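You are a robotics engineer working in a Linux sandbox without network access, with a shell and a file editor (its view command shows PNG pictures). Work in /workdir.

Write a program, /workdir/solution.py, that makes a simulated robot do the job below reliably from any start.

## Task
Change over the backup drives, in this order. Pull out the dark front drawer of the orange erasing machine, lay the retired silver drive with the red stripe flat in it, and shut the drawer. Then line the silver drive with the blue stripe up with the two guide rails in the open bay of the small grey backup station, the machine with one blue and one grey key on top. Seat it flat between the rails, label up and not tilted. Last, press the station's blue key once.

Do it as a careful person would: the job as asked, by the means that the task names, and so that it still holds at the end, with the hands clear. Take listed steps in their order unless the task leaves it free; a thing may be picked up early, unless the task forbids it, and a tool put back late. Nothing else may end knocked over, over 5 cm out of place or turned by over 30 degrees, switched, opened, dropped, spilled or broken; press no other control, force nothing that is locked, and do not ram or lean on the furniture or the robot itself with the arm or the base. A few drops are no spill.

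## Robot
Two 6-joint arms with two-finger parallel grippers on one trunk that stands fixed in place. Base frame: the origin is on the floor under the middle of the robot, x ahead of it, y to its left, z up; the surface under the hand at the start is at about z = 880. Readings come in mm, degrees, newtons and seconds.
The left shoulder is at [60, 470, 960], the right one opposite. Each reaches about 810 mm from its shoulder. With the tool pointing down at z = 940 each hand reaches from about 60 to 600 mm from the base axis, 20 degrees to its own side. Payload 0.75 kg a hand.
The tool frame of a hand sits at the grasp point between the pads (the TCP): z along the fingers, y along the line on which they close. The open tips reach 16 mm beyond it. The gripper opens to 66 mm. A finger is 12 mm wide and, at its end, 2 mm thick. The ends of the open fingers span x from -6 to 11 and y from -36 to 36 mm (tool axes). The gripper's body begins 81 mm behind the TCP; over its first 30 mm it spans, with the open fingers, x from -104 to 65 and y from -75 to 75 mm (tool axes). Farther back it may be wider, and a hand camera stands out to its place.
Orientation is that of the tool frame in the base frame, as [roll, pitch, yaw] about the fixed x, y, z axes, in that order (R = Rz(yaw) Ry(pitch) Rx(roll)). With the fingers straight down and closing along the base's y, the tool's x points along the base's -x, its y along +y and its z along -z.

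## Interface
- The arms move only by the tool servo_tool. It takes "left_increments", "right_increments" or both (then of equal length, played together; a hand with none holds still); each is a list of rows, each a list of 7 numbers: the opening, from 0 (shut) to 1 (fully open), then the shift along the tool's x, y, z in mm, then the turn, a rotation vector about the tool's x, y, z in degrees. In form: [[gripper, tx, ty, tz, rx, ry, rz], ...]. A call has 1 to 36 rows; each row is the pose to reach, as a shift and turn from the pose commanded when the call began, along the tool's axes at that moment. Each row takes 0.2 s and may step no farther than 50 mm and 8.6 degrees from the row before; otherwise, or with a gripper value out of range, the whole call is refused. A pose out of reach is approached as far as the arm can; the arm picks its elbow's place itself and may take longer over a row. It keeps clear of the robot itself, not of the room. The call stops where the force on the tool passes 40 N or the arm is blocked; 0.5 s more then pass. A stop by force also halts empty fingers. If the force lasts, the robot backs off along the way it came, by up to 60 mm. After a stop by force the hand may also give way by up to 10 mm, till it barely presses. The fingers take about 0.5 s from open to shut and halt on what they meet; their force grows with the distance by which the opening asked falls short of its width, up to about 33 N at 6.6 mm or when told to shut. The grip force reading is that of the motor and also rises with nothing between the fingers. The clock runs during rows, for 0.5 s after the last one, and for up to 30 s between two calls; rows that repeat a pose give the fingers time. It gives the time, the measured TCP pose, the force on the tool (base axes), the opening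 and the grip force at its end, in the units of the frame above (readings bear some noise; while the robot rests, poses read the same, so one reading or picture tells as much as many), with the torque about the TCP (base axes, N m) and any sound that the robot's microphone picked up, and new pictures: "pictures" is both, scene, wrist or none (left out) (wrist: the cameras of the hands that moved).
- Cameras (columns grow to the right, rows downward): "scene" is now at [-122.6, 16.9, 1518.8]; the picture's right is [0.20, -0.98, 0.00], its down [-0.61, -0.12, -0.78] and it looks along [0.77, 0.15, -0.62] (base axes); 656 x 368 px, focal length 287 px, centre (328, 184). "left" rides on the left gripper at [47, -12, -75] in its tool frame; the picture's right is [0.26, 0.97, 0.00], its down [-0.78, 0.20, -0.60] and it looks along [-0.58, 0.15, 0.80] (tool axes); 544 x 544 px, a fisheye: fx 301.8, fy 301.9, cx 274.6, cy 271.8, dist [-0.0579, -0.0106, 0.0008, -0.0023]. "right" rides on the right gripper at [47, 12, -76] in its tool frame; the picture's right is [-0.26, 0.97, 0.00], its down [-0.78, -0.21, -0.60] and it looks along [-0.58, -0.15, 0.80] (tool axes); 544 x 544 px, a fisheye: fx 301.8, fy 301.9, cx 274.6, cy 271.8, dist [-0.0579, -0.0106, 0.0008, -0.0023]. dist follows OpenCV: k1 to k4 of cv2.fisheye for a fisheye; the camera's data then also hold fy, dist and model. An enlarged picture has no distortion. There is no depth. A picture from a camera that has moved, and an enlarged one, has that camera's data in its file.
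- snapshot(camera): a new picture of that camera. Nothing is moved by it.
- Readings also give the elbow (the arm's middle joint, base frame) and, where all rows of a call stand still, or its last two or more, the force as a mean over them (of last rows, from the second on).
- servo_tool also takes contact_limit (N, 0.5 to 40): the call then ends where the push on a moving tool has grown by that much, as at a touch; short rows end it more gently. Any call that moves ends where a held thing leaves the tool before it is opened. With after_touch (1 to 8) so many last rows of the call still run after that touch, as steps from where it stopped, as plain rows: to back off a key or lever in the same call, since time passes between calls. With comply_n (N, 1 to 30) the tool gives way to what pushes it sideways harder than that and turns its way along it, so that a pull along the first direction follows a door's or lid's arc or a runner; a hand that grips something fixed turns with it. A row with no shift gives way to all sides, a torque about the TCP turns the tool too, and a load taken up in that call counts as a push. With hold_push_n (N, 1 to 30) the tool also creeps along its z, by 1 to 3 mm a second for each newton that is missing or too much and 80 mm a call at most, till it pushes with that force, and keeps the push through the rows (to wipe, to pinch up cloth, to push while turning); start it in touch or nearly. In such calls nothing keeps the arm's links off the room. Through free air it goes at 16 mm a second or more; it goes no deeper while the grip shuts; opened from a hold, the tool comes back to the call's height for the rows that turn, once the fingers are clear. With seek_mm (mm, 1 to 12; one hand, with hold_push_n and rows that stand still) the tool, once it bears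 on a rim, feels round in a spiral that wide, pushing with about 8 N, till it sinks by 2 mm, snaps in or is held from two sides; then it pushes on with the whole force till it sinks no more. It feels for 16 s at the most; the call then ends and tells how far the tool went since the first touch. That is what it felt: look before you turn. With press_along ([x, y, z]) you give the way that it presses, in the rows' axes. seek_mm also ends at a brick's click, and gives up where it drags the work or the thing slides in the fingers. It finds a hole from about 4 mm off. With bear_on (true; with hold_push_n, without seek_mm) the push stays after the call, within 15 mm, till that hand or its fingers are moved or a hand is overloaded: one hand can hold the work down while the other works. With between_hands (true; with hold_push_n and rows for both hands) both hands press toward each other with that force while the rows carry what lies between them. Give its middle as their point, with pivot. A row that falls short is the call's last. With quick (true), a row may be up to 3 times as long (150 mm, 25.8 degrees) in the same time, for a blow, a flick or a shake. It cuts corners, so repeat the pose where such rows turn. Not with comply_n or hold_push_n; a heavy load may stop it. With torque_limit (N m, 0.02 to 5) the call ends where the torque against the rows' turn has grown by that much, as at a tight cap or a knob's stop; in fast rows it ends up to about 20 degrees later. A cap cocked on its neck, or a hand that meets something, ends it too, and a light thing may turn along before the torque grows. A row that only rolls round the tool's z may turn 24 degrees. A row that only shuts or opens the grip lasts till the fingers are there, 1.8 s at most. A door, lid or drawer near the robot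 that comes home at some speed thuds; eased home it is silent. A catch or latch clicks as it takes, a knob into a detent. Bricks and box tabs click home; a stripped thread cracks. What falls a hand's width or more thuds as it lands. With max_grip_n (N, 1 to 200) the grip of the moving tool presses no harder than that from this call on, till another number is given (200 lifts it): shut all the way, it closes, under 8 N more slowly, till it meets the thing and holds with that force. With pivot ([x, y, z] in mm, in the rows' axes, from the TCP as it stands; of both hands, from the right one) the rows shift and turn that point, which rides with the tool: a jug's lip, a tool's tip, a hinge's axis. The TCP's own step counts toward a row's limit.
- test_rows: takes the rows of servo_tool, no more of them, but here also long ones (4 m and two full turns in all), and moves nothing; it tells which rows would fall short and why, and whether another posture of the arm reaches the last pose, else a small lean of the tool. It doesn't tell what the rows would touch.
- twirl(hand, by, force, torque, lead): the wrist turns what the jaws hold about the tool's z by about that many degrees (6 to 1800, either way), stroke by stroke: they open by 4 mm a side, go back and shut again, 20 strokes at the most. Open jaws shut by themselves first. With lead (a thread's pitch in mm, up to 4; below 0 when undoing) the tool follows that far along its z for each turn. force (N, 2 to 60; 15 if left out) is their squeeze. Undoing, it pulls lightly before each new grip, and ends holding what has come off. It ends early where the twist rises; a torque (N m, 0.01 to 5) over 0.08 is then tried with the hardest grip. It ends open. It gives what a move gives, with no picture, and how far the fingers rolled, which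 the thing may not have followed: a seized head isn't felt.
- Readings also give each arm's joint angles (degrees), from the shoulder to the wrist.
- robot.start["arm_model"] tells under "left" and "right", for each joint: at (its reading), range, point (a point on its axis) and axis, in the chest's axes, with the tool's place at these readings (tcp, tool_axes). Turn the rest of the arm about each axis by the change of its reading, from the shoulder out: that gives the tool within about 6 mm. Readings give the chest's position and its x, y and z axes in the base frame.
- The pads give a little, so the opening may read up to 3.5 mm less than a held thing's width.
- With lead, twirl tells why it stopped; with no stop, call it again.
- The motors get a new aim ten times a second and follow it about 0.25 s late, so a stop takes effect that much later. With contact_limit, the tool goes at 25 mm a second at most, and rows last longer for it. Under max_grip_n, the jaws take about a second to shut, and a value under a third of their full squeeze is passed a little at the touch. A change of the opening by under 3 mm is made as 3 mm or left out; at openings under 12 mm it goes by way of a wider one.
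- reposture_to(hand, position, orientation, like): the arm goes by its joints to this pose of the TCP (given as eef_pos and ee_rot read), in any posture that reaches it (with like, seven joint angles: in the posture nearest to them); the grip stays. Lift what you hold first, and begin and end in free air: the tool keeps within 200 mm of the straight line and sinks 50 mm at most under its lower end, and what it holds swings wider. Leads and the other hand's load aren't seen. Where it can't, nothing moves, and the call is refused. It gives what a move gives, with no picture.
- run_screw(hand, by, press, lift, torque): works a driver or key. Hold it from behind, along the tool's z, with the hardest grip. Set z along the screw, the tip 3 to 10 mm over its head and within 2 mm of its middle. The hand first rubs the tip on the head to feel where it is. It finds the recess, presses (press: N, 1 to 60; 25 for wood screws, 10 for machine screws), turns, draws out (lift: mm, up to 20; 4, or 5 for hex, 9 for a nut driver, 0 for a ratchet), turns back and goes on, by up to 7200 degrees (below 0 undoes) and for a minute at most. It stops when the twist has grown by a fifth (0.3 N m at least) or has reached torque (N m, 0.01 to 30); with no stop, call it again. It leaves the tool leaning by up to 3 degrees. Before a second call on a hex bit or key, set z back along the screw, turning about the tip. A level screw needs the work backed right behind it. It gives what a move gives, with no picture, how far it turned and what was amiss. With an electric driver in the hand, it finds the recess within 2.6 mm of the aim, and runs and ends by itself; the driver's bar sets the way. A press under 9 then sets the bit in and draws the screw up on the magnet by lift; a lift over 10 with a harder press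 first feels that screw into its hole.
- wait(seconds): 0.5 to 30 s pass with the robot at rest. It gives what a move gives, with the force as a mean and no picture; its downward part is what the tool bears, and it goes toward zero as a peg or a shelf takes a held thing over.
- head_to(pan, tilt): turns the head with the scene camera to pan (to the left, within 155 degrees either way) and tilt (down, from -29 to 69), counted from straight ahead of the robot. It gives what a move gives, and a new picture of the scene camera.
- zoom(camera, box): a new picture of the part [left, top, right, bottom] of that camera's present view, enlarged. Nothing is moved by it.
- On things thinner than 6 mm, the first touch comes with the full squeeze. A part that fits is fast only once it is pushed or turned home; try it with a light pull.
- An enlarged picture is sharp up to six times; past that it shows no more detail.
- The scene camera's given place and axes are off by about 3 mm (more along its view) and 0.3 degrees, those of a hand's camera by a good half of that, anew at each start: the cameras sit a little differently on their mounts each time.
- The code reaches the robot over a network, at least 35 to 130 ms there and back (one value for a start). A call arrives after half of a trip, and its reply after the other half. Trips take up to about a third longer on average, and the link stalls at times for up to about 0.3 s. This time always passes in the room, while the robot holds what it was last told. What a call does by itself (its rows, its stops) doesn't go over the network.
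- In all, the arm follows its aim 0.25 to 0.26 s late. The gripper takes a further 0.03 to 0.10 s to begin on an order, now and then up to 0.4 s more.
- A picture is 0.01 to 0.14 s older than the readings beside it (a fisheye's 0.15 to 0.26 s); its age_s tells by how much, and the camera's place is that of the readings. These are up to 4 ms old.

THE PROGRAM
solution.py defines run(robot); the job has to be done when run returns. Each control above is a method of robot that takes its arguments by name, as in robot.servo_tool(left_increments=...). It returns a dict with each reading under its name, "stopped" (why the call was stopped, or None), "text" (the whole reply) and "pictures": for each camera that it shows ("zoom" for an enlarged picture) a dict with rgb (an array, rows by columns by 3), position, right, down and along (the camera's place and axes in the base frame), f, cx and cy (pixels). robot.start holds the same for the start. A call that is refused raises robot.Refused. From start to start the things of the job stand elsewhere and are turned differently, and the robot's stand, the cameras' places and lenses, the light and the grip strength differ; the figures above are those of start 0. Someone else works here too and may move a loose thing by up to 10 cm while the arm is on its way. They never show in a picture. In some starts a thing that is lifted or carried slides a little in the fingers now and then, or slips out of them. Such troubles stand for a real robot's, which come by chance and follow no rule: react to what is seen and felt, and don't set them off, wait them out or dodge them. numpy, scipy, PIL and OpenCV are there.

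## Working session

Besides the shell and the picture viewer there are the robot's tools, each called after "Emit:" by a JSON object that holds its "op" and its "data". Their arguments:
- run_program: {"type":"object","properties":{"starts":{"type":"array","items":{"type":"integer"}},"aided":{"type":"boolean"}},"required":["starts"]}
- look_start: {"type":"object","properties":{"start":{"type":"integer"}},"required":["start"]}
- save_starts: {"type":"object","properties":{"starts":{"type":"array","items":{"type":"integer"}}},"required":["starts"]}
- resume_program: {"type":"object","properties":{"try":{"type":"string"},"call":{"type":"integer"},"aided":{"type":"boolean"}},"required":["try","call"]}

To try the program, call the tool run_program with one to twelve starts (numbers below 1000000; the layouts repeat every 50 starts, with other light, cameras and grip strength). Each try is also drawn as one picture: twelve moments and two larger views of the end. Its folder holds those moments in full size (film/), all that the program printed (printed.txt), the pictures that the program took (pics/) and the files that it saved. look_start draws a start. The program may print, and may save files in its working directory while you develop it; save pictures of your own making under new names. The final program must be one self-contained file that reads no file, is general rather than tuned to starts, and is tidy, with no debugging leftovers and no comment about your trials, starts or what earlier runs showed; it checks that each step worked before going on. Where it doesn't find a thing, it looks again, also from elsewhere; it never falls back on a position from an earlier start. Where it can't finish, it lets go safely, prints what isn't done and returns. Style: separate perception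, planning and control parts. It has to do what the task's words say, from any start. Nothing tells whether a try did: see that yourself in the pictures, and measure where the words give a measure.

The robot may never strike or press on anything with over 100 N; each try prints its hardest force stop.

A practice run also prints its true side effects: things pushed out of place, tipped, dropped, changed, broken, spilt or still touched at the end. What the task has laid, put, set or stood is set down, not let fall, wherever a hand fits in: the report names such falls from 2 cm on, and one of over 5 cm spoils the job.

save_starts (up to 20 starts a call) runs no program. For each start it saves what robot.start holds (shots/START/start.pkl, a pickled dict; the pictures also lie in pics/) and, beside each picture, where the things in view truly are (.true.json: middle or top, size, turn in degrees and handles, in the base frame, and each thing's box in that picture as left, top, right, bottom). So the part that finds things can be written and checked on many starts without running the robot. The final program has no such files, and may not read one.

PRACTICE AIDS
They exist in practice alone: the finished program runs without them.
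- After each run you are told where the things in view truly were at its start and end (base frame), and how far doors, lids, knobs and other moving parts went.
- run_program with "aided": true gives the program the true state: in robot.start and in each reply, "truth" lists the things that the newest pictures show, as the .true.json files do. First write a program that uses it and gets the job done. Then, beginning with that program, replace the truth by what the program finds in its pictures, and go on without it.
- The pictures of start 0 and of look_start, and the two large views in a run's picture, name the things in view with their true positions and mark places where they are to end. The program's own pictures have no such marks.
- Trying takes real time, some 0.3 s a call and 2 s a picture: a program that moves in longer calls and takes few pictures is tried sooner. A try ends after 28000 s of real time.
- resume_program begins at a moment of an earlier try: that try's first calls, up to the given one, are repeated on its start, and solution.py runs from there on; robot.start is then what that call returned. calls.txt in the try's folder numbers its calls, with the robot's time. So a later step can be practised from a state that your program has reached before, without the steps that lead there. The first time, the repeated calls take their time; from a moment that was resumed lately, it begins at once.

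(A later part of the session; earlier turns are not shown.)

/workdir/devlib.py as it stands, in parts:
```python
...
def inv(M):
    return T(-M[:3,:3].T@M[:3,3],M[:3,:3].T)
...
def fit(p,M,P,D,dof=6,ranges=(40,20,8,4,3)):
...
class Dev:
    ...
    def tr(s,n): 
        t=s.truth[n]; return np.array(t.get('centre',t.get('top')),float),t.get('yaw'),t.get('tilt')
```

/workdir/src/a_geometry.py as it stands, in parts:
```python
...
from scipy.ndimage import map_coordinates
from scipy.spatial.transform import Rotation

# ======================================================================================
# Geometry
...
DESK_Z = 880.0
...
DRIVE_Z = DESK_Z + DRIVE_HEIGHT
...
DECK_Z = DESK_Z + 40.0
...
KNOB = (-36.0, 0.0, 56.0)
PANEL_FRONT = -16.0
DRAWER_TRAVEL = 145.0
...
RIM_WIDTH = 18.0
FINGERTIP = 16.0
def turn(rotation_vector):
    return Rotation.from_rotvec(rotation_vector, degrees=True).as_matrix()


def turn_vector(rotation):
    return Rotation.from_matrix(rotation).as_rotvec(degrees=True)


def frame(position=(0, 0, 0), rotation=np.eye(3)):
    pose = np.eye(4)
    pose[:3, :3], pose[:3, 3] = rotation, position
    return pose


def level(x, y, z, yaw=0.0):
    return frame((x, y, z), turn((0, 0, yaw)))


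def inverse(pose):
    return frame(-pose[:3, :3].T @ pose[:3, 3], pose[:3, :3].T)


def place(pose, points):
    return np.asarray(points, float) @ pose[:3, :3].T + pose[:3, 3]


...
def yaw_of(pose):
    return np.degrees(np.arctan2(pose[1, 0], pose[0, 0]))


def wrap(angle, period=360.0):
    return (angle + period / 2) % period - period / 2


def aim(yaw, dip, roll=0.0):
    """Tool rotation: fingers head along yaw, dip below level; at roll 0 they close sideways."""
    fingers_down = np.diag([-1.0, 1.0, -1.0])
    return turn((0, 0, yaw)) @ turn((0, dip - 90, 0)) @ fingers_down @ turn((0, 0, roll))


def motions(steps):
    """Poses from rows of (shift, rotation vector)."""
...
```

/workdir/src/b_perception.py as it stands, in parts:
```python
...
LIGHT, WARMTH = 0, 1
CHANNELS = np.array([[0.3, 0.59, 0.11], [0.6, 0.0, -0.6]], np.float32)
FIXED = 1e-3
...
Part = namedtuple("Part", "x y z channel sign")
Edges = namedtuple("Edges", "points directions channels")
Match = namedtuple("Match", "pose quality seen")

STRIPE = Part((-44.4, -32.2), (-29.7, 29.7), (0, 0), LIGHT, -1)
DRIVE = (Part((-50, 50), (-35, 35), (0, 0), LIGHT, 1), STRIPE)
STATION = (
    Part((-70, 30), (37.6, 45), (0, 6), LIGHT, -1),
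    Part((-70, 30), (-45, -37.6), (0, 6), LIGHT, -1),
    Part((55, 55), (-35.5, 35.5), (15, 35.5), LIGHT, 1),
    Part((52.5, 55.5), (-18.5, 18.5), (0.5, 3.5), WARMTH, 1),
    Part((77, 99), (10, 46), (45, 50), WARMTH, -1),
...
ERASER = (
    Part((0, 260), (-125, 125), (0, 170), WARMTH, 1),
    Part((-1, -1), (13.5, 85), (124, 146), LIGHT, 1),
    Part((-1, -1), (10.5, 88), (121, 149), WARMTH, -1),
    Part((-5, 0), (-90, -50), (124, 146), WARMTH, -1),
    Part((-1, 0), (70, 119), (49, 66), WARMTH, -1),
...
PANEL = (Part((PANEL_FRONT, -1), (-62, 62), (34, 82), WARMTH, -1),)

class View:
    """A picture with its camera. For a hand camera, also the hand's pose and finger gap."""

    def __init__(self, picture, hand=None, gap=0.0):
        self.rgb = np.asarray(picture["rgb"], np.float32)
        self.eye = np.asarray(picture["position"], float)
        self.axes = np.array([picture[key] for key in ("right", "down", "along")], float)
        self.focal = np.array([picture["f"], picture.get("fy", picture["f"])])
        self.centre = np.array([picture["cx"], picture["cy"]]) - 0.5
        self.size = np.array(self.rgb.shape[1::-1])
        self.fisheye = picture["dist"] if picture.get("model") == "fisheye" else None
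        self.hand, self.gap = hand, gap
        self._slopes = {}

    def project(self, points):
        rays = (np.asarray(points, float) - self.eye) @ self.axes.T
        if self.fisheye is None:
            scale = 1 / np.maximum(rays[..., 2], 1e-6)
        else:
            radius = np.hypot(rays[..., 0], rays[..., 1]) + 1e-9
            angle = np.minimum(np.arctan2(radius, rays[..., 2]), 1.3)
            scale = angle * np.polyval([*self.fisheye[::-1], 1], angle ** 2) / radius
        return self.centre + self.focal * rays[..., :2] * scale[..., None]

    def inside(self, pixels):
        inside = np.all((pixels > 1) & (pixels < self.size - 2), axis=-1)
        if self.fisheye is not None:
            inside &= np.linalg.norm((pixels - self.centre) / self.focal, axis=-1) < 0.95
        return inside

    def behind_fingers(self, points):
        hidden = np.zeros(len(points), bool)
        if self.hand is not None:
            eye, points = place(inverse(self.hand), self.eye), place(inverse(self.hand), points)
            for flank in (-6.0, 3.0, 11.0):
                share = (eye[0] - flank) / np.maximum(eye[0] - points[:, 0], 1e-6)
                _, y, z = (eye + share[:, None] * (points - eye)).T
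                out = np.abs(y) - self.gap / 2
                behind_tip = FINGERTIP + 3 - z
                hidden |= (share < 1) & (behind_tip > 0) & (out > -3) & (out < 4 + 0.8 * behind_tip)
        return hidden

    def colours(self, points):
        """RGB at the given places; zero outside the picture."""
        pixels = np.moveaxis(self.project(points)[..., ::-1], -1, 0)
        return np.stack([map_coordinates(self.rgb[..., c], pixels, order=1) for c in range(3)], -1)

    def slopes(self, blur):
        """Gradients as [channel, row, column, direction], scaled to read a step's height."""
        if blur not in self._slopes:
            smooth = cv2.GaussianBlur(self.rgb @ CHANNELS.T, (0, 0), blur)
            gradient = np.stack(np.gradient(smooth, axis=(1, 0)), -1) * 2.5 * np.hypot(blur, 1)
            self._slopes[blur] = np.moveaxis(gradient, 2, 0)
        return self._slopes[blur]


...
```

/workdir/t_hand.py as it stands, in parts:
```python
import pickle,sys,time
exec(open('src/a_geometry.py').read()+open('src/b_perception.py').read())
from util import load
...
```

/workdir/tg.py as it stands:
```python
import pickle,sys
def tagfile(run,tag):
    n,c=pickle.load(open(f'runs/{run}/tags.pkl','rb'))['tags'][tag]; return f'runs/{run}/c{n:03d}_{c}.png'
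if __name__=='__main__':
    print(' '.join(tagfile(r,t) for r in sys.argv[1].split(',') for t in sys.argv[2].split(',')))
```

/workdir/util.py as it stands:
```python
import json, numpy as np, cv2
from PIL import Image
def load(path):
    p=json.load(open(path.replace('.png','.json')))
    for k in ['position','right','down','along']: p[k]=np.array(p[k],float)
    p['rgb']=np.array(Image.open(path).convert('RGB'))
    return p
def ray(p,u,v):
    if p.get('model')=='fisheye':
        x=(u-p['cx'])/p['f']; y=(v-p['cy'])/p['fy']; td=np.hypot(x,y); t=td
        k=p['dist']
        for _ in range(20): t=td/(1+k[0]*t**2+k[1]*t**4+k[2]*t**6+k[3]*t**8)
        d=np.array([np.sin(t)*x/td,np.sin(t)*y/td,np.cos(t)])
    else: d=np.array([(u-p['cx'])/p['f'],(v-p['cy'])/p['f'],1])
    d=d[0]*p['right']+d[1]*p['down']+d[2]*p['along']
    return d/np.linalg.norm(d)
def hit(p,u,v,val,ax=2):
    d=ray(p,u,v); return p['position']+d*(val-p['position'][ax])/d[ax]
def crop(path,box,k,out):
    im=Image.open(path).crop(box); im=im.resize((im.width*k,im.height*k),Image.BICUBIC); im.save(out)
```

View /workdir/tmp/m.png

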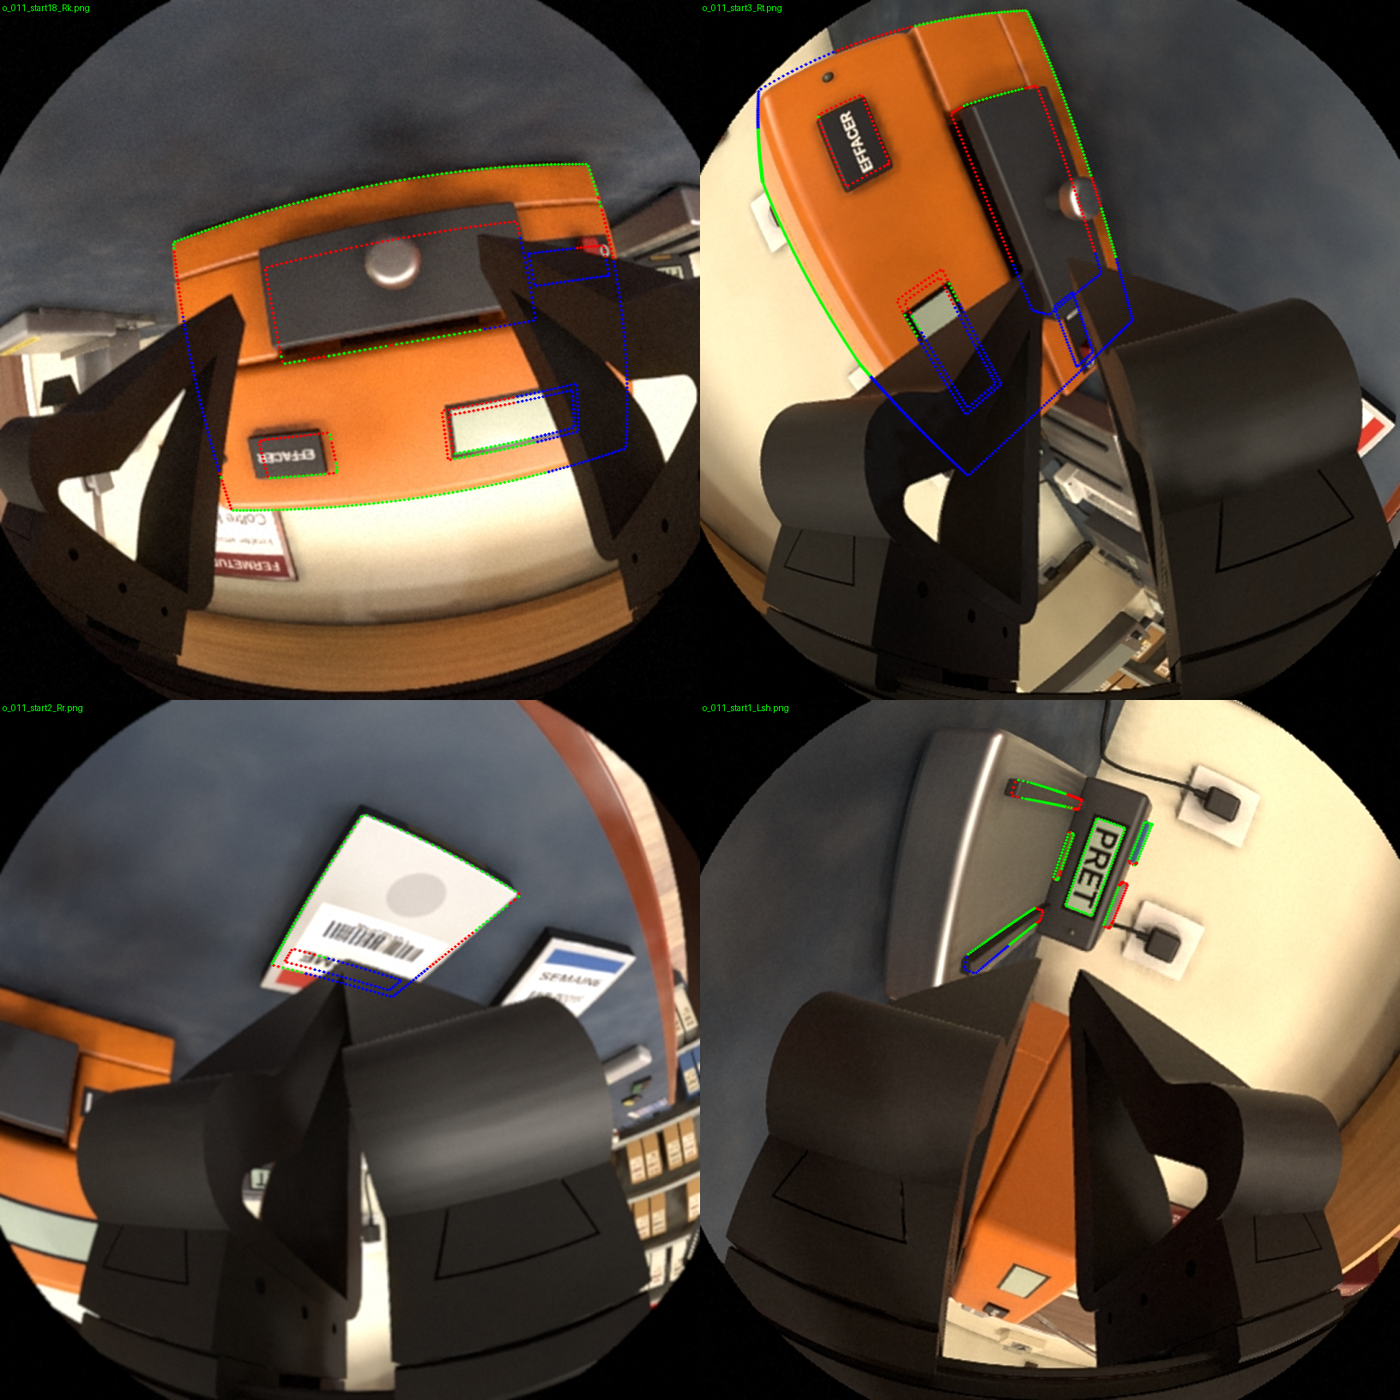

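```bash
cd /workdir; python - <<'EOF'
s=open('src/b_perception.py').read()
i=s.index('class View:')
s=s[:i]+'''class View:
    """A picture with its camera. For a hand camera, also give the hand's pose and finger gap."""

    def __init__(self, picture, hand=None, gap=0.0):
        self.rgb = np.asarray(picture["rgb"], np.float32)
        self.eye = np.asarray(picture["position"], float)
        self.axes = np.array([picture[key] for key in ("right", "down", "along")], float)
        self.focal = np.array([picture["f"], picture.get("fy", picture["f"])])
        self.centre = np.array([picture["cx"], picture["cy"]]) - 0.5
        self.size = np.array(self.rgb.shape[1::-1])
        self.fisheye = picture["dist"] if picture.get("model") == "fisheye" else None
        self.usable = np.pad(np.ones(self.size[::-1] - 4, np.uint8), 2)
        self._slopes = {}
        if hand is not None:
            self._mask_rim_and_fingers(hand, gap)

    def _mask_rim_and_fingers(self, hand, gap):
        rows, columns = np.indices(self.usable.shape)
        self.usable[np.hypot(columns - self.centre[0], rows - self.centre[1]) > 0.95 * self.focal[0]] = 0
        back = np.linspace(0, 100, 20)
        for side, flank in product((-1, 1), (-6, 3, 11)):
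            inner = [(flank, side * (gap / 2 - 3), FINGERTIP + 3 - b) for b in back]
            outer = [(flank, side * (gap / 2 + 4 + 0.8 * b), FINGERTIP + 3 - b) for b in back[::-1]]
            cv2.fillPoly(self.usable, [self.project(place(hand, inner + outer)).astype(np.int32)], 0)

    def project(self, points):
        rays = (np.asarray(points, float) - self.eye) @ self.axes.T
        if self.fisheye is None:
            scale = 1 / np.maximum(rays[..., 2], 1e-6)
        else:
            radius = np.hypot(rays[..., 0], rays[..., 1]) + 1e-9
            angle = np.minimum(np.arctan2(radius, rays[..., 2]), 1.4)
            scale = angle * np.polyval([*self.fisheye[::-1], 1], angle ** 2) / radius
        return self.centre + self.focal * rays[..., :2] * scale[..., None]

    def cells(self, pixels):
        """Row and column indices of the nearest pixels."""
        nearest = np.clip(np.rint(pixels), 0, self.size - 1).astype(int)
        return nearest[..., 1], nearest[..., 0]

    def colours(self, points):
        """RGB at the given places; zero outside the picture."""
        pixels = np.moveaxis(self.project(points)[..., ::-1], -1, 0)
        return np.stack([map_coordinates(self.rgb[..., c], pixels, order=1) for c in range(3)], -1)

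    def slopes(self, blur):
        """Gradients as [channel, row, column, direction], scaled to read as a step's height."""
        if blur not in self._slopes:
            smooth = cv2.GaussianBlur(self.rgb @ CHANNELS.T, (0, 0), blur)
            gradient = np.stack(np.gradient(smooth, axis=(1, 0)), -1) * 2.5 * np.hypot(blur, 1)
            self._slopes[blur] = np.moveaxis(gradient, 2, 0) * self.usable[..., None]
        return self._slopes[blur]


def silhouette(parts, eye, spacing):
    """Points on the parts' outlines as seen from eye, directed with the high side on one hand."""
    points, directions, channels = [], [], []
    for part in parts:
        bounds = np.array(part[:3], float)
        for (a, b), ends in product(combinations(range(3), 2), product((0, 1), repeat=2)):
            facing = [(eye[k] > bounds[k, end]) == bool(end) for k, end in zip((a, b), ends)]
            c = 3 - a - b
            count = min(int(np.ceil(np.ptp(bounds[c]) / spacing)), int(100 / spacing))
            if facing[0] == facing[1] or count == 0:
                continue
            line = np.empty((count, 3))
            line[:, a], line[:, b] = bounds[a, ends[0]], bounds[b, ends[1]]
            line[:, c] = bounds[c, 0] + np.ptp(bounds[c]) * (np.arange(count) + 0.5) / count
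            inward = np.cross(np.eye(3)[c], line[0] - eye) @ (bounds.mean(1) - line[0])
            points.append(line)
            directions.append(np.tile(np.eye(3)[c] * np.sign(inward) * part.sign, (count, 1)))
            channels += [part.channel] * count
    return Edges(np.vstack(points), np.vstack(directions), np.array(channels))


def project_edges(view, edges, poses):
    """Pixels and uphill normals of the edge points, for one pose or a stack of poses."""
    rotations = np.swapaxes(poses[..., :3, :3], -1, -2)
    points = edges.points @ rotations + poses[..., None, :3, 3]
    pixels = view.project(points)
    along = view.project(points + edges.directions @ rotations) - pixels
    along /= np.linalg.norm(along, axis=-1, keepdims=True) + 1e-9
    return pixels, along[..., ::-1] * (1, -1)


def rank(view, parts, poses, blur):
    """How well the picture's gradients agree with the parts at each of many poses."""
    edges = silhouette(parts, place(inverse(poses[0]), view.eye), 10.0)
    scores = []
    for batch in np.array_split(poses, len(poses) // 1000 + 1):
        pixels, normals = project_edges(view, edges, batch)
        slope = view.slopes(blur)[(edges.channels, *view.cells(pixels))]
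        across = (slope * normals).sum(-1)
        scores.append(np.mean(across * np.abs(across) / ((slope ** 2).sum(-1) + 15.0 ** 2), -1))
    return np.concatenate(scores)


def trace_edges(view, edges, pose, reach):
    """For each edge point: is it in view, was an edge found along its normal, and how far off."""
    pixels, normals = project_edges(view, edges, pose)
    steps = np.arange(-reach, reach + 0.1, 0.5)
    probes = pixels[:, None] + steps[:, None] * normals[:, None]
    index = [np.broadcast_to(edges.channels[:, None], probes.shape[:2]), probes[..., 1], probes[..., 0]]
    slope = np.stack([map_coordinates(view.slopes(0.8)[..., k], index, order=1) for k in (0, 1)], -1)
    across = (slope * normals[:, None]).sum(-1)
    across[across < 0.8 * np.linalg.norm(slope, axis=-1)] *= 0.2
    peak = np.clip(across.argmax(1), 1, len(steps) - 2)
    before, top, after = (across[np.arange(len(peak)), peak + k] for k in (-1, 0, 1))
    fine = np.clip(0.5 * (before - after) / np.minimum(before - 2 * top + after, -1e-6), -1, 1)
    visible = view.usable[view.cells(pixels)] > 0
    return visible, visible & (top > 7), steps[peak] + 0.5 * fine


def polish(view, parts, poses, state, stiffness):
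    """Robust least squares on the traced edges, from one state of the pose function poses."""
    for reach in (8, 6, 4, 3, 2, 2):
        pose = poses(state)[0]
        edges = silhouette(parts, place(inverse(pose), view.eye), 2.5)
        visible, found, offsets = trace_edges(view, edges, pose, reach)
        pixels, normals = project_edges(view, edges, pose)
        nudged, _ = project_edges(view, edges, poses(state + 0.01 * np.eye(6)))
        jacobian = ((nudged - pixels) * normals).sum(-1).T / 0.01
        change = np.zeros(6)
        for scale in reach * np.array([1, 0.7, 0.5, 0.5]):
            misses = offsets - jacobian @ change
            weighted = jacobian.T * (found * 0.5 / (1 + (misses / scale) ** 2) ** 2)
            change = np.linalg.solve(weighted @ jacobian + stiffness, weighted @ offsets - stiffness @ state)
        state = state + change
    hits = np.sum(found & (np.abs(offsets - jacobian @ change) < 1.0))
    return Match(poses(state)[0], hits / max(visible.sum(), 1), hits / len(visible))


def match(view, parts, guess, spread, axes=None):
    """Fit the parts' outlines to the picture: a narrowing random search, then least squares.

    spread is the guess's uncertainty in the frame axes (by default the guess itself): three
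    shifts and three turns, as standard deviations or as a covariance matrix. The result's
    quality is the share of the outline in view that was found; seen is the share of all of it.
    """
    axes = guess if axes is None else axes
    covariance = np.diag(np.square(spread)) if np.ndim(spread) == 1 else spread
    stiffness, root = np.linalg.inv(covariance), np.linalg.cholesky(covariance)

    def poses(states):
        return axes @ motions(states) @ inverse(axes) @ guess

    random = np.random.default_rng(0)
    states, starts = np.zeros((1, 6)), []
    for scatter, count, blur in ((1.3, 8000, 4), (0.35, 3000, 4), (0.15, 2000, 2.5)):
        parents = states[random.integers(len(states), size=count)]
        states = np.vstack([states, parents + scatter * random.normal(size=(count, 6)) @ root.T])
        scores = rank(view, parts, poses(states), blur) - 0.003 * (states @ stiffness * states).sum(1)
        states = states[np.argsort(-scores)[:40]]
        starts.extend(states[:3])
    return max((polish(view, parts, poses, state, stiffness) for state in starts), key=lambda fit: fit.seen)


'''
s=s.replace("    Part((0, 260), (-125, 125), (0, 170), WARMTH, 1),\n","")
open('src/b_perception.py','w').write(s)
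EOF
python t_hand.py 011_start{1,2,3,7,13,18} | grep  'Rk\|Rt\|Rr\|Lsh' | cut -c1-72 | awk '{printf "%s%s",$0,(NR%2?" | ":"\n")}' | tr -s ' '
cat > ba.py <<'EOF'
import sys
exec(open('t_hand.py').read().split("if __name__")[0])
from scipy.optimize import least_squares
from scipy.sparse import lil_matrix
F=pickle.load(open('tmp/fits.pkl','rb'))
def adjust(parts,tags,sig=1.5,fixed=()):
    obs=[f for f in F if f['tag'] in tags and f['m'][1]>.5]
    views=[View(load(f['file']),f['H'],f['gap']) for f in obs]; poses=[f['m'][0] for f in obs]
    B0=np.array([p[:3] for p in parts],float); B=B0.copy(); flat=B0[...,0]==B0[...,1]
    for reach in (5,4,3,2,2):
        A=[];b=[];n=B.size+6*len(obs)
        for i,(v,M) in enumerate(zip(views,poses)):
            for j,p in enumerate(parts):
                pj=p._replace(x=tuple(B[j,0]),y=tuple(B[j,1]),z=tuple(B[j,2]))
                e=silhouette([pj],place(inverse(M),v.eye),2.5); vis,fo,off=trace_edges(v,e,M,reach); px,nn=project_edges(v,e,M)
                J=np.zeros((len(px),n))
                nud,_=project_edges(v,e,M@motions(.01*np.eye(6))); J6=((nud-px)*nn).sum(-1).T/.01
                J[:,B.size+6*i:B.size+6*i+6]=J6
                for a in range(3):
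                    for end in (0,1):
                        on=(abs(e.points[:,a]-B[j,a,end])<1e-9)&(e.directions[:,a]==0)
                        if flat[j,a] and end: continue
                        J[:,j*6+a*2+end]=J6[:,a]*on
                A.append(J[fo]); b.append(off[fo])
        A=np.vstack(A); b=np.concatenate(b); P=np.r_[np.full(B.size,1/sig**2),np.concatenate([[1e-2]*6 if f['H'] is not None else [1e-2,1e-2,4,20,20,20] for f in obs])]*20
        for k in fixed: P[k]=1e6
        x0=np.r_[(B-B0).ravel(),np.concatenate([np.r_[(inverse(f['m'][0])@M)[:3,3],turn_vector((inverse(f['m'][0])@M)[:3,:3])] for f,M in zip(obs,poses)])]; x=np.zeros(n)
        for sc in reach*np.array([1,.7,.5,.4]):
            w=1/(1+((b-A@x)/sc)**2)**2; x=np.linalg.solve((A.T*w)@A+np.diag(P),(A.T*w)@b-P*x0)
        B+=x[:B.size].reshape(B.shape); B[...,1][flat]=B[...,0][flat]
        poses=[M@motions(x[B.size+6*i:B.size+6*i+6])[0] for i,M in enumerate(poses)]
        print(len(obs),'med',np.median(abs(b-A@x)).round(2),(abs(b-A@x)<1).mean().round(2))
    for j in range(len(parts)): print(B[j].round(1).tolist())
if 'e' in sys.argv[1]: adjust(ERASER+PANEL+(Part((0,0),(-125,125),(0,170),WARMTH,1),),('zd','Rk','Rt'))
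if 's' in sys.argv[1]: adjust(STATION,('zs','Ls','Lk','Lsh'),1.)
if 'd' in sys.argv[1]: adjust(DRIVE,('zb','zr','Lb0','Lb1','Lb2','Lr'),1.)
EOF
python ba.py esd
```

```text
 Lsh [-19.7 -6.9 -4.9] tool rot [ 0.6 -1.6 -1.9] q 0.75 0.71 0.7s [ | Rk [ 5.2 -7.6 5.9] tool rot [-0.1 -0.9 -3. ] q 0.76 0.51 0.5s [ 68 
 Rt [ 8. -5. 0.4] tool rot [-1.1 0.6 -1.1] q 0.60 0.24 0.6s [ 66 | Rr [ 19.7 -19.4 -0.6] tool rot [ 3.3 1.4 -4.4] q 0.32 0.29 0.3s [ 
 Lsh [-11. -0.3 -7.5] tool rot [-0.1 -0.3 -1.3] q 0.70 0.58 0.7s [ | Rk [ 0.6 0.6 10.7] tool rot [-1.9 -0.2 -1.2] q 0.73 0.50 0.7s [ 58 
 Rt [6.4 5. 2.6] tool rot [-0.4 -0.7 0.7] q 0.64 0.30 0.6s [ 56 7 | Rr [ 1.7 2.2 -0.1] tool rot [ 1.3 -0.1 -0.9] q 1.00 0.55 0.3s [57 1
 Lsh [-1.5 13. 6.6] tool rot [-3.6 3.6 3.5] q 0.78 0.54 0.7s [ 58 | Rk [-3.9 -3.7 6.3] tool rot [-1.8 0. 1.5] q 0.73 0.50 0.7s [ 65 
 Rt [ 2.9 2.9 -0.4] tool rot [-1.3 -1. 4.3] q 0.60 0.27 0.6s [ 63 | Rr [-3. 1.9 1.3] tool rot [ 1.6 -0.4 2.5] q 0.98 0.78 0.4s [ 64 
 Lsh [ -9.8 -17.3 9.9] tool rot [-5. -2.7 3.9] q 0.68 0.68 0.7s [ | Rk [-7.9 9.2 -7.7] tool rot [-2.5 -5.6 -1.8] q 0.84 0.56 0.5s [ 68 
 Rt [-5.8 10.5 2.6] tool rot [ 0.3 -3.3 -1.1] q 0.70 0.41 0.5s [ 66 | Rr [-8.6 9. 3.4] tool rot [ 0.6 -2.6 -1.4] q 1.00 0.72 0.2s [ 70 
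 Lsh [-23.4 -23.1 3.8] tool rot [-1. -4.9 0.3] q 0.72 0.72 0.7s [ | Rk [ 7.4 -11.7 2.7] tool rot [ 0.9 1.8 -0.3] q 0.76 0.49 0.7s [ 
 Rt [ 1.7 -12.6 -5.2] tool rot [-1.2 -1.1 2.7] q 0.49 0.16 0.7s [ | Rr [ 3.7 -6.1 -2.1] tool rot [0.1 1.8 1.3] q 1.00 0.44 0.3s [ 70 30
 Lsh [-4. -1.6 3.8] tool rot [-3.6 -0.1 -0.8] q 0.71 0.62 0.7s [ 41 | Rk [-0.2 -9.5 6.1] tool rot [-0.6 2.1 -1.4] q 0.75 0.49 0.7s [ 65 
 Rt [ 5.8 -3.1 -1.8] tool rot [-2.9 -0.7 0.7] q 0.60 0.25 0.8s [ 63 | Rr [ 1.5 -2. 1.2] tool rot [-0.6 -0.1 -0.4] q 0.90 0.71 0.4s [63 3
17 med 0.35 0.81
17 med 0.26 0.85
17 med 0.24 0.88
17 med 0.24 0.87
17 med 0.25 0.87
[[-1.3, -1.3], [14.1, 84.7], [123.8, 146.0]]
[[-0.9, -0.9], [11.5, 87.5], [121.1, 148.6]]
[[-4.7, 0.2], [-89.4, -50.5], [123.4, 146.2]]
[[-1.1, -0.0], [69.8, 119.2], [49.4, 66.1]]
[[-15.0, -1.6], [-62.8, 61.8], [32.1, 80.3]]
[[0.2, 0.2], [-124.0, 124.2], [6.1, 166.4]]
24 med 0.26 0.88
24 med 0.26 0.9
24 med 0.25 0.91
24 med 0.24 0.91
24 med 0.24 0.91
[[-70.2, 30.0], [37.1, 44.8], [-0.1, 5.4]]
[[-70.3, 30.0], [-44.8, -37.2], [0.1, 5.3]]
[[54.2, 54.2], [-35.4, 35.3], [15.1, 35.7]]
[[53.0, 54.4], [-18.4, 18.2], [1.3, 3.8]]
[[77.5, 99.4], [10.7, 45.5], [45.2, 49.4]]
[[77.4, 99.3], [-45.5, -10.4], [45.6, 49.8]]
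36 med 0.13 0.99
36 med 0.13 0.99
36 med 0.12 0.99
36 med 0.12 0.99
36 med 0.12 0.99
[[-50.1, 49.7], [-34.8, 34.9], [-0.2, -0.2]]
[[-44.1, -32.1], [-29.3, 29.3], [0.3, 0.3]]
```

```bash
cd /workdir; python - <<'EOF'
s=open('src/b_perception.py').read()
i=s.index('STRIPE = '); j=s.index('class View:')
s=s[:i]+'''STRIPE = Part((-44.2, -32.0), (-29.4, 29.4), (0, 0), LIGHT, -1)
DRIVE = (Part((-50, 50), (-35, 35), (0, 0), LIGHT, 1), STRIPE)
STATION = (
    Part((-70.2, 30), (37.1, 44.8), (0, 5.4), LIGHT, -1),  # rails
    Part((-70.2, 30), (-44.8, -37.1), (0, 5.4), LIGHT, -1),
    Part((54.2, 54.2), (-35.4, 35.4), (15.1, 35.7), LIGHT, 1),  # display
    Part((53, 54.4), (-18.3, 18.3), (1.3, 3.8), WARMTH, 1),  # connector
    Part((77.5, 99.4), (10.6, 45.5), (45.4, 49.6), WARMTH, -1),  # blue key
    Part((77.5, 99.4), (-45.5, -10.6), (45.4, 49.6), LIGHT, 1),  # grey key
)
ERASER = (
    Part((0, 0), (-124, 124), (6.1, 166.4), WARMTH, 1),  # front face
    Part((-1.3, -1.3), (14.1, 84.7), (123.8, 146), LIGHT, 1),  # display and its frame
    Part((-1, -1), (11.5, 87.5), (121.1, 148.6), WARMTH, -1),
    Part((-4.7, 0), (-89.4, -50.5), (123.4, 146.2), WARMTH, -1),  # erase key
    Part((-1, 0), (69.8, 119.2), (49.4, 66.1), WARMTH, -1),  # power switch
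)
PANEL = (Part((PANEL_FRONT, -1.6), (-62.3, 62.3), (32.1, 80.3), WARMTH, -1),)


'''+s[j:]
open('src/b_perception.py','w').write(s)
s=open('src/a_geometry.py').read().replace("PANEL_FRONT = -16.0","PANEL_FRONT = -15.0"); open('src/a_geometry.py','w').write(s)
EOF
python t_hand.py 011_start{1,2,3,7,13,18} >/dev/null; python ba.py es | grep -v med; cat > t_joint.py <<'EOF'
exec(open('t_hand.py').read().split("if __name__")[0])
F=pickle.load(open('tmp/fits.pkl','rb'))
def jac(model,q,tcp):
    M=frame((0,0,960)); cols=[]
    for at,p,w,v,rg in zip(model['at'],model['point'],model['axis'],q,model['range']):
        a=M[:3,:3]@w; P=place(M,p)
        if rg[0]<rg[1]: cols.append(np.r_[np.radians(np.cross(a,tcp-P)),a])
        R=turn(np.array(w)*(v-at)); M=M@frame(np.array(p)-R@p,R)
    return np.array(cols).T
for run in sorted({f['run'] for f in F}):
    arm=pickle.load(open(f'runs/{run}/tags.pkl','rb'))['arm']
    for h in ['left','right']:
        obs=[f for f in F if f['run']==run and f['cam']==h and f['m'][1]>.55 and f['tag']!='Lsh']
        A=[];b=[]
        for f in obs:
            H=f['H']; Ht=f['M']@inverse(f['m'][0])@H
            J=jac(arm[h],f['q'],H[:3,3]); A.append(np.c_[J,np.r_[H[:3,:3],np.zeros((3,3))]]); b.append(np.r_[Ht[:3,3]-H[:3,3],turn_vector(Ht[:3,:3]@H[:3,:3].T)])
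        w=np.tile([.5,.5,.5,1.5,1.5,1.5],len(obs)); A=np.vstack(A); b=np.concatenate(b)
        x=np.linalg.solve((A.T*w*w)@A+np.diag([1/9]*6+[1/4]*3),(A.T*w*w)@b); r=(b-A@x).reshape(-1,6)
        print(run[4:],h,x,'rms',np.sqrt((r**2).mean(0)))
        if len(sys.argv)>1 and sys.argv[1] in run:
            for f,rr in zip(obs,r): print('      ',f['tag'],rr,'%.2f'%f['m'][1])
EOF
python t_joint.py start7
```

```text
[[-0.1, -0.1], [-124.0, 124.3], [6.0, 166.2]]
[[-1.2, -1.2], [14.2, 84.8], [123.5, 145.8]]
[[-0.8, -0.8], [11.6, 87.6], [120.9, 148.4]]
[[-4.8, 0.1], [-89.6, -50.6], [123.0, 146.0]]
[[-1.1, -0.2], [69.8, 119.5], [49.1, 66.1]]
[[-14.9, -1.9], [-62.9, 62.0], [31.5, 79.8]]
[[0.2, 0.2], [-124.1, 124.4], [5.7, 166.3]]
[[-70.3, 30.0], [37.0, 44.8], [0.0, 5.1]]
[[-70.3, 30.0], [-44.8, -37.1], [-0.0, 5.1]]
[[54.1, 54.1], [-35.3, 35.3], [15.2, 35.8]]
[[52.9, 53.7], [-18.2, 18.1], [1.5, 4.4]]
[[77.8, 99.8], [10.8, 45.4], [45.2, 49.3]]
[[77.6, 99.6], [-45.4, -10.6], [45.4, 49.6]]
start1 left [ 0.6 -0.3  0.3 -0.5 -1.4  2.2  0.6 -0.3 -0.7] rms [1.2 1.7 1.8 0.5 0.6 0.6]
start1 right [-0.6 -0.4  0.2 -0.2  0.6 -1.7 -0.5  1.2  0.3] rms [1.9 2.1 2.3 0.2 0.4 0.6]
start13 left [ 2.2 -0.1  0.2 -3.4 -2.   1.6  2.8  0.1 -3.4] rms [2.5 3.8 1.8 0.4 0.6 0.6]
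start13 right [-1.1 -0.3 -0.2  2.1  1.4 -0.6  0.1  0.9  1.7] rms [2.  1.6 2.8 0.5 0.7 0.7]
start18 left [-0.   0.6 -1.4 -1.3  2.7  0.   0.5 -1.3  1.2] rms [2.5 2.9 2.5 0.6 0.6 0.6]
start18 right [-0.6 -0.8  0.6  1.9 -0.1 -1.5 -1.3 -0.9  0.8] rms [2.5 0.7 3.7 0.4 0.9 0.4]
start2 left [ 0.1 -0.3  0.3  0.6 -1.2  0.6  0.9 -0.7 -1.9] rms [1.3 1.8 1.1 0.2 0.3 0.4]
start2 right [ 0.4 -0.3  0.1 -1.1 -0.2  0.8 -2.2 -0.6  1.6] rms [2.3 1.3 3.1 0.4 0.7 0.5]
start3 left [-1.3  0.1 -1.5  0.5  4.5 -5.8  2.5 -0.   3.5] rms [3.3 5.1 4.  0.6 1.2 1. ]
start3 right [ 0.  -0.9  0.6  0.4 -0.5  3.  -1.7  0.8  1.4] rms [4.4 1.9 3.1 0.8 1.  0.6]
start7 left [ 1.2  0.9 -1.2 -5.1  2.4 -2.2  1.5 -0.7  3. ] rms [2.5 3.2 2.  0.4 0.4 0.6]
       Lb0 [ 1.9 -0.7  4.8  0.4  0.1  0.4] 1.00
       Lb1 [ 0.9 -1.   0.1  0.2  0.2 -0.4] 1.00
       Lb2 [ 1.6 -1.9 -0.1  0.4 -0.2  1. ] 1.00
       Lr [ 2.1  5.5 -1.6  0.3  0.7 -0.5] 1.00
       Lh [ 5.4  3.  -0.5 -0.3  0.8 -0.7] 0.98
       Ls [ 1.2 -2.5 -0.9  0.8 -0.3 -0.5] 0.88
       Lk [-0.8 -4.7  0.6  0.   0.2 -0. ] 0.86
start7 right [ 1.  -0.6  1.1 -0.6 -2.5 -0.1 -1.3  1.2 -1.6] rms [3.7 1.2 2.3 0.4 0.8 0.5]
       Rk [-6.2 -0.7  3.7 -0.5  0.7 -0. ] 0.89
       Rt [-0.4  0.8  1.   0.2 -0.5 -0.4] 0.69
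       Rh [ 4.   0.4 -2.2 -0.3  0.1 -0.4] 0.97
       Rr [-0.2  2.  -1.6 -0.4 -1.4 -0.8] 1.00
```

```bash
cd /workdir; python - <<'EOF'
exec(open('t_hand.py').read().split("if __name__")[0])
from util import ray,hit
F=pickle.load(open('tmp/fits.pkl','rb'))
f=[f for f in F if f['run']=='011_start18' and f['tag']=='Rk'][0]
v=View(load(f['file']),f['H'],f['gap'])
ims=[]
for flank in (7,):
    y,z=np.meshgrid(np.arange(-85,85,.2),np.arange(25,-70,-.2))
    im=np.clip(v.colours(place(f['H'],np.stack([0*y+flank,y,z],-1)))*1.5,0,255).astype('uint8')[...,::-1].copy()
    for yy in range(-80,81,10): cv2.line(im,((yy+85)*5,0),((yy+85)*5,475),(0,160,0),1); cv2.putText(im,str(yy),((yy+85)*5,12),0,.4,(0,255,255))
    for zz in range(20,-70,-10): cv2.line(im,(0,(25-zz)*5),(850,(25-zz)*5),(0,160,0),1); cv2.putText(im,str(zz),(0,(25-zz)*5),0,.4,(0,255,255))
    ims.append(im)
p=load('runs/005_start0/c038_zoom.png'); v=View(p)
m=match(v,ERASER,level(465,-50,880),(5,5,FIXED,FIXED,FIXED,1)); print(m.pose[:3,3],m[1:])
def B(x,y,z): return Part(x,y,z,0,1)
im=cv2.resize(np.clip(v.rgb*1.6,0,255).astype('uint8')[...,::-1],None,fx=2,fy=2,interpolation=cv2.INTER_CUBIC)
def poly(pts,c): cv2.polylines(im,[np.int32(16*(2*(v.project(place(m.pose,pts))+.5)-.5))],True,c,1,cv2.LINE_AA,4)
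poly([(-160,-62,80),(-160,62,80),(-147,62,80),(-147,-62,80)],(0,255,0)); poly([(-160,-62,80),(-160,62,80),(-160,62,32),(-160,-62,32)],(0,255,0))
poly([(-140,-53,39),(-140,53,39),(8,53,39),(8,-53,39)],(0,255,255)); poly([(-140,-53,63),(-140,53,63),(8,53,63),(8,-53,63)],(255,0,255))
a=np.radians(np.arange(0,360,20)); poly(np.stack([0*a-181,10.5*np.cos(a),56+10.5*np.sin(a)],1),(0,0,255))
W=np.zeros((640,1450,3),'uint8'); W[:475,:850]=ims[0]; W[:,850:]=im[:640,370:970]; cv2.imwrite('tmp/m.png',W)
EOF
```

```text
[461.8 -48.6 880. ] (np.float64(0.8109090909090909), np.float64(0.5162037037037037))
```

View /workdir/tmp/m.png

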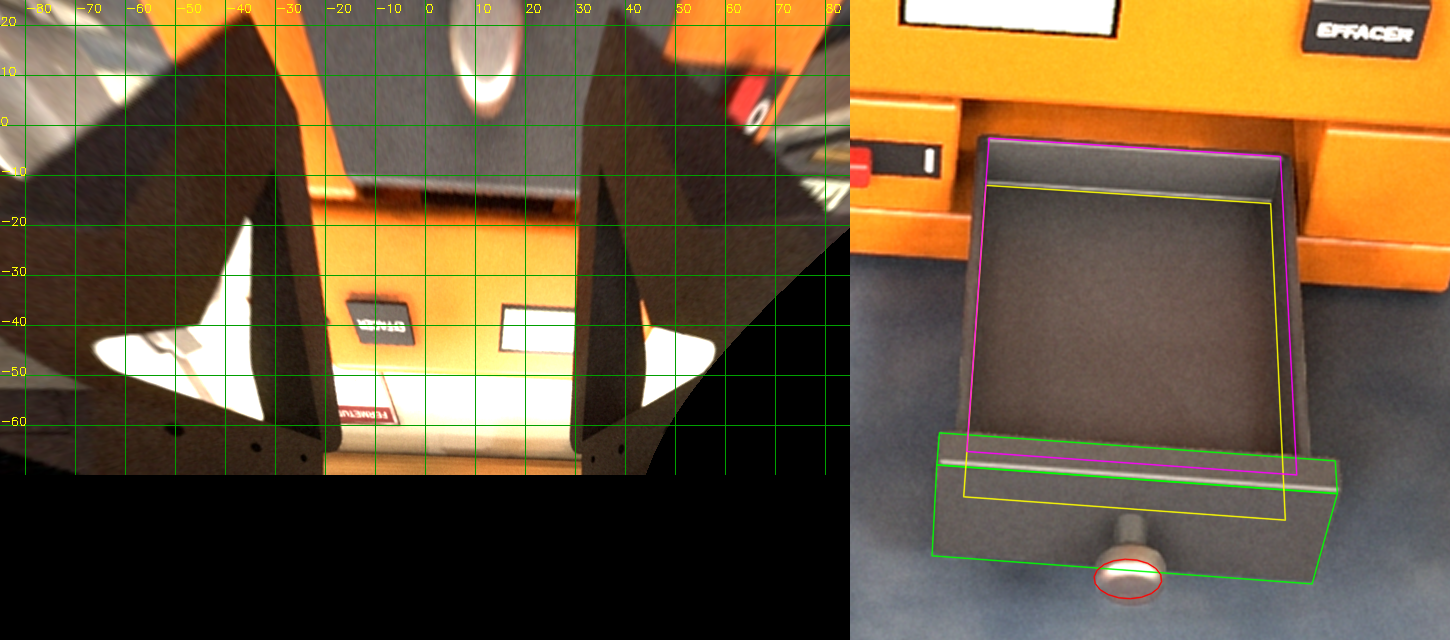

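```bash
cd /workdir; ls src; python - <<'EOF'
s=open('src/b_perception.py').read()
i=s.index('STRIPE = '); j=s.index('STATION = (')
s=s[:i]+'''DRIVE_FACE = Part((-50, 50), (-35, 35), (0, 0), LIGHT, 1)
STRIPE = ((-44.2, -32.0), (-29.4, 29.4), (0, 0))
DRIVES = {"red": (DRIVE_FACE, Part(*STRIPE, WARMTH, 1)), "blue": (DRIVE_FACE, Part(*STRIPE, WARMTH, -1))}
'''+s[j:]
s=s.replace("(37.1, 44.8), (0, 5.4)","(37, 44.8), (0, 5.1)").replace("(-44.8, -37.1), (0, 5.4)","(-44.8, -37), (0, 5.1)").replace("(1.3, 3.8)","(1.5, 4.4)").replace("(53, 54.4)","(53, 54)")
s+='''def raster(origin, xs, ys, height):
    """Points of a level grid in the frame origin, as [x index, y index, coordinate]."""
    points = place(origin, [(x, y, 0) for x in xs for y in ys])
    points[:, 2] = height
    return points.reshape(len(xs), len(ys), 3)


def find_desk(view):
    """The desk frame, from the border between the wooden rim and the blue inlay."""
    xs, ys = np.arange(100.0, 480.0), np.arange(-240.0, 301.0, 10.0)
    warmth = view.colours(raster(np.eye(4), xs, ys, DESK_Z)) @ CHANNELS[WARMTH]
    warmth = cv2.GaussianBlur(warmth, (1, 0), 0, sigmaY=1.5)
    border = []
    for column in warmth.T:
        rim = 8 + np.argmax([column[k - 4] - column[k + 4:k + 40].max() for k in range(8, len(xs) - 40)])
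        border.append(xs[rim - 8] + 0.5 + np.diff(column[rim - 8:rim + 14]).argmin())
    slope, offset = siegelslopes(border, ys)
    agree = np.abs(border - slope * ys - offset) < 3
    if agree.mean() < 0.6:
        return None
    slope, offset = np.polyfit(ys[agree], np.array(border)[agree], 1)
    return level(offset - RIM_WIDTH, 0, DESK_Z, -np.degrees(np.arctan(slope)))


def spot_machine(view, parts, desk, height):
    """Rough pose of a machine that stands on the desk and faces its front."""
    spots = raster(desk, np.arange(150, 500, 6), np.arange(-480, 500, 6), height).reshape(-1, 3)
    poses = np.array([level(*spot, yaw_of(desk)) for spot in spots])
    poses = poses[np.argsort(-rank(view, parts, poses, 2.5))[:300]]
    poses = np.vstack([poses @ level(0, 0, 0, yaw) for yaw in range(-15, 16, 5)])
    return poses[rank(view, parts, poses, 1.5).argmax()]


def bright_cells(view, desk, height, share):
    """A grid over the desk, and which cells are lit by the given share from desk to white."""
    cells = raster(desk, np.arange(-30, 460, 4), np.arange(-480, 600, 4), height)
    whiteness = view.colours(cells).min(-1)
    dark, white = np.percentile(whiteness[whiteness > 0], (50, 99))
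    return cells, whiteness > dark + share * (white - dark)


def spot_drive(view, colour, desk):
    """Rough pose of a drive that lies anywhere on the desk or a little above it."""
    cells, bright = bright_cells(view, desk, DRIVE_Z + 15, 0.4)
    middles = cells[cv2.blur(bright.astype(np.float32), (8, 8)) > 0.6]
    if len(middles) == 0:
        return None
    poses = np.repeat([frame(middle) for middle in middles[::len(middles) // 1500 + 1]], 36, axis=0)
    poses[:, :3, :3] = turn([(0, 0, 10 * (k % 36)) for k in range(len(poses))])
    poses = poses[np.argsort(-rank(view, DRIVES[colour], poses, 2.5))[:1500]]
    contrast = np.array([stripe_contrast(view, colour, pose) for pose in poses])
    return poses[np.argmax(contrast > 20)] if contrast.max() > 20 else None


def stripe_contrast(view, colour, pose):
    """How clearly the stripe has the given colour, against the silver of the same drive."""
    stripe, silver = view.colours(place(pose, [[(x, y, 0) for y in range(-20, 21, 10)] for x in (-38, 22)]))
    if np.median(silver.min(-1)) < 1.1 * np.median(stripe.min(-1)):
        return 0.0
    return DRIVES[colour][1].sign * np.median((stripe - silver) @ CHANNELS[WARMTH])


def along_sight(view, pose, height):
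    """The pose laid level and moved along the camera's line of sight to the given height."""
    sight = pose[:3, 3] - view.eye
    return level(*(view.eye + sight * (height - view.eye[2]) / sight[2]), yaw_of(pose))


def fit_level(view, parts, guess, shift=5.0, yaw=3.0):
    """Fit a thing that is known to be level at the height of guess."""
    return match(view, parts, guess, (shift, shift, FIXED, FIXED, FIXED, yaw))


def fit_free(view, parts, guess):
    """Fit a thing whose distance from the camera and tilt are not known."""
    sight = guess[:3, 3] - view.eye
    yaw, dip = np.degrees([np.arctan2(sight[1], sight[0]), np.arctan2(-sight[2], np.hypot(*sight[:2]))])
    return match(view, parts, guess, (4, 4, 25, 5, 5, 5), frame(guess[:3, 3], aim(yaw, dip)))


def find_clutter(view, desk, drive):
    """Places on the desk where a pale thing other than this drive lies."""
    cells, bright = bright_cells(view, desk, DRIVE_Z, 0.35)
    points = cells[cv2.morphologyEx(bright.astype(np.uint8), cv2.MORPH_OPEN, np.ones((2, 2))) > 0]
    own = np.all(np.abs(place(inverse(drive), points)[:, :2]) < (58, 43), axis=1)
    return points[~own & (place(inverse(desk), points)[:, 0] > RIM_WIDTH)]


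def drawer_gap(view, eraser):
    """How far the drawer's front stands out from shut, or None if it is nowhere near shut."""
    fit = match(view, PANEL, eraser @ frame((-4, 0, 0)), (7, FIXED, FIXED, FIXED, FIXED, FIXED))
    return -(inverse(eraser) @ fit.pose)[0, 3] if fit.quality > 0.25 else None


'''
open('src/b_perception.py','w').write(s)
s=open('src/a_geometry.py').read()
s=s.replace("from scipy.spatial.transform import Rotation\n","from scipy.spatial.transform import Rotation\nfrom scipy.stats import siegelslopes\n")
s=s.replace('''def wrap(angle''','''def tilt_of(pose):
    return np.degrees(np.arccos(np.clip(pose[2, 2], -1, 1)))


def wrap(angle''')
open('src/a_geometry.py','w').write(s)
EOF
cat > t_scene.py <<'EOF'
exec(open('t_hand.py').read().split("if __name__")[0])
from tg import tagfile
for run in sys.argv[1:]:
    T=pickle.load(open(f'runs/{run}/log.pkl','rb')); tr={}
    for l in T[:10]:
        for t in l[3].get('truth',[]): tr[t['name']]=t
    V=lambda t:View(load(tagfile(run,t)))
    t0=time.time(); bay=np.array(tr['backup station bay']['top'])
    v=V('desk'); desk=find_desk(v); d2=find_desk(V('scene')); print(run,'desk',desk[0,3].round(1),yaw_of(desk).round(2),d2[0,3].round(1),bay[0]-377)
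    st=spot_machine(V('scene'),STATION,desk,DECK_Z); er=spot_machine(V('scene'),ERASER+PANEL,desk,DESK_Z)
    a=fit_level(V('zs'),STATION,st); b=fit_level(V('zd'),ERASER,er)
    print('  st',st[:2,3]-bay[:2],a.pose[:2,3]-bay[:2],'%.2f'%a.quality,'er',er[:2,3]-bay[:2]+(112,300),b.pose[:2,3]-bay[:2]+(112,300),'%.2f'%b.quality,'gap',drawer_gap(V('zd'),b.pose))
    for c,n,z in(('red','retired drive','zr'),('blue','weekly backup drive','zb')):
        g=spot_drive(v,c,desk); f=fit_free(V(z),DRIVES[c],g); l=fit_level(V(z),DRIVES[c],along_sight(V(z),f.pose,DRIVE_Z))
        print('  ',c,g[:2,3]-tr[n]['centre'][:2],'z %.1f tilt %.1f q %.2f'%(f.pose[2,3],tilt_of(f.pose),f.quality),l.pose[:2,3]-tr[n]['centre'][:2],'%.1f q %.2f c %.0f'%(wrap(yaw_of(l.pose)-tr[n]['yaw']+90),l.quality,stripe_contrast(V(z),c,l.pose)),len(find_clutter(v,desk,l.pose)))
    print('   %.1fs'%(time.time()-t0))
EOF
python t_scene.py 011_start{1,2,3,7,13,18}
```

```text
a_geometry.py
b_perception.py
011_start1 desk 202.5 0.0 202.4 200.0
  st [ 3.5 -2. ] [ 3.9 -3.4] 0.78 er [ 7.5 -8. ] [ 4.4 -4.6] 0.79 gap 0.8704401096971424
   red [-8.5 -5. ] z 890.2 tilt 0.3 q 0.99 [ 1.3 -4.4] -0.4 q 0.97 c 73 1490
   blue [ -7.5 -10. ] z 889.9 tilt 0.2 q 1.00 [ 1.8 -4. ] -0.4 q 0.99 c 61 1476
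   5.5s
011_start2 desk 254.3 -0.06 254.1 250.0
  st [ 5.5 -0.4] [ 2.9 -0.4] 0.93 er [ 3.1 -0.3] [ 3.8 -0.1] 0.88 gap 0.24994588322181244
   red [-8.7  1.9] z 886.4 tilt 0.6 q 1.00 [ 2.9 -0.5] -0.6 q 1.00 c 86 1664
   blue [-6.6 -4.1] z 886.4 tilt 0.1 q 0.99 [ 3.  -0.7] 0.1 q 1.00 c 67 1669
   3.7s
011_start3 desk 200.7 0.07 200.8 200.0
  st [-4.5  0.4] [-6.5  1.2] 0.90 er [-0.1  6.3] [-1.8  3.7] 0.90 gap -0.10335473143385343
   red [-10.3   0.1] z 884.7 tilt 0.5 q 0.87 [-0.9  1.9] -0.3 q 0.86 c 80 1593
   blue [-14.4  -2.9] z 884.6 tilt 0.2 q 0.99 [-1.8  0.7] 0.2 q 0.84 c 64 1591
   3.8s
011_start7 desk 199.3 0.1 199.2 200.0
  st [-0.   4.6] [0.2 3.2] 0.91 er [-1.5  4.4] [-0.   2.4] 0.88 gap 0.29157344506319305
   red [-13.7   0.1] z 888.1 tilt 0.4 q 0.98 [-2.1  1.4] 0.6 q 0.97 c 86 1439
   blue [-11.   -0.9] z 888.0 tilt 0.4 q 0.98 [-2.3  1.6] 0.1 q 0.97 c 71 1439
   5.1s
011_start13 desk 201.8 0.29 201.7 200.0
  st [-4.5 -2.1] [-7.9 -0.8] 0.71 er [1.  3.4] [-2.5  3.5] 0.59 gap -12.087618296409005
   red [-12.8  -3.5] z 881.1 tilt 0.2 q 1.00 [-1.4 -0.7] 0.2 q 0.63 c 81 1490
   blue [-14.4  -4.5] z 881.0 tilt 0.4 q 0.99 [-1.4 -1.5] 0.2 q 0.63 c 67 1509
   5.0s
011_start18 desk 249.3 0.2 249.3 250.0
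  st [-0.5 -2.7] [-4.7 -1.8] 0.92 er [-1.5 -3.1] [-1.6 -1. ] 0.91 gap -12.634370938919915
   red [-14.   -3.6] z 884.9 tilt 0.2 q 1.00 [-2.3 -2.2] 0.3 q 0.99 c 83 1431
   blue [-16.6 -10.7] z 886.0 tilt 0.3 q 1.00 [-3.1 -3.2] 0.3 q 1.00 c 68 1441
   4.5s
```

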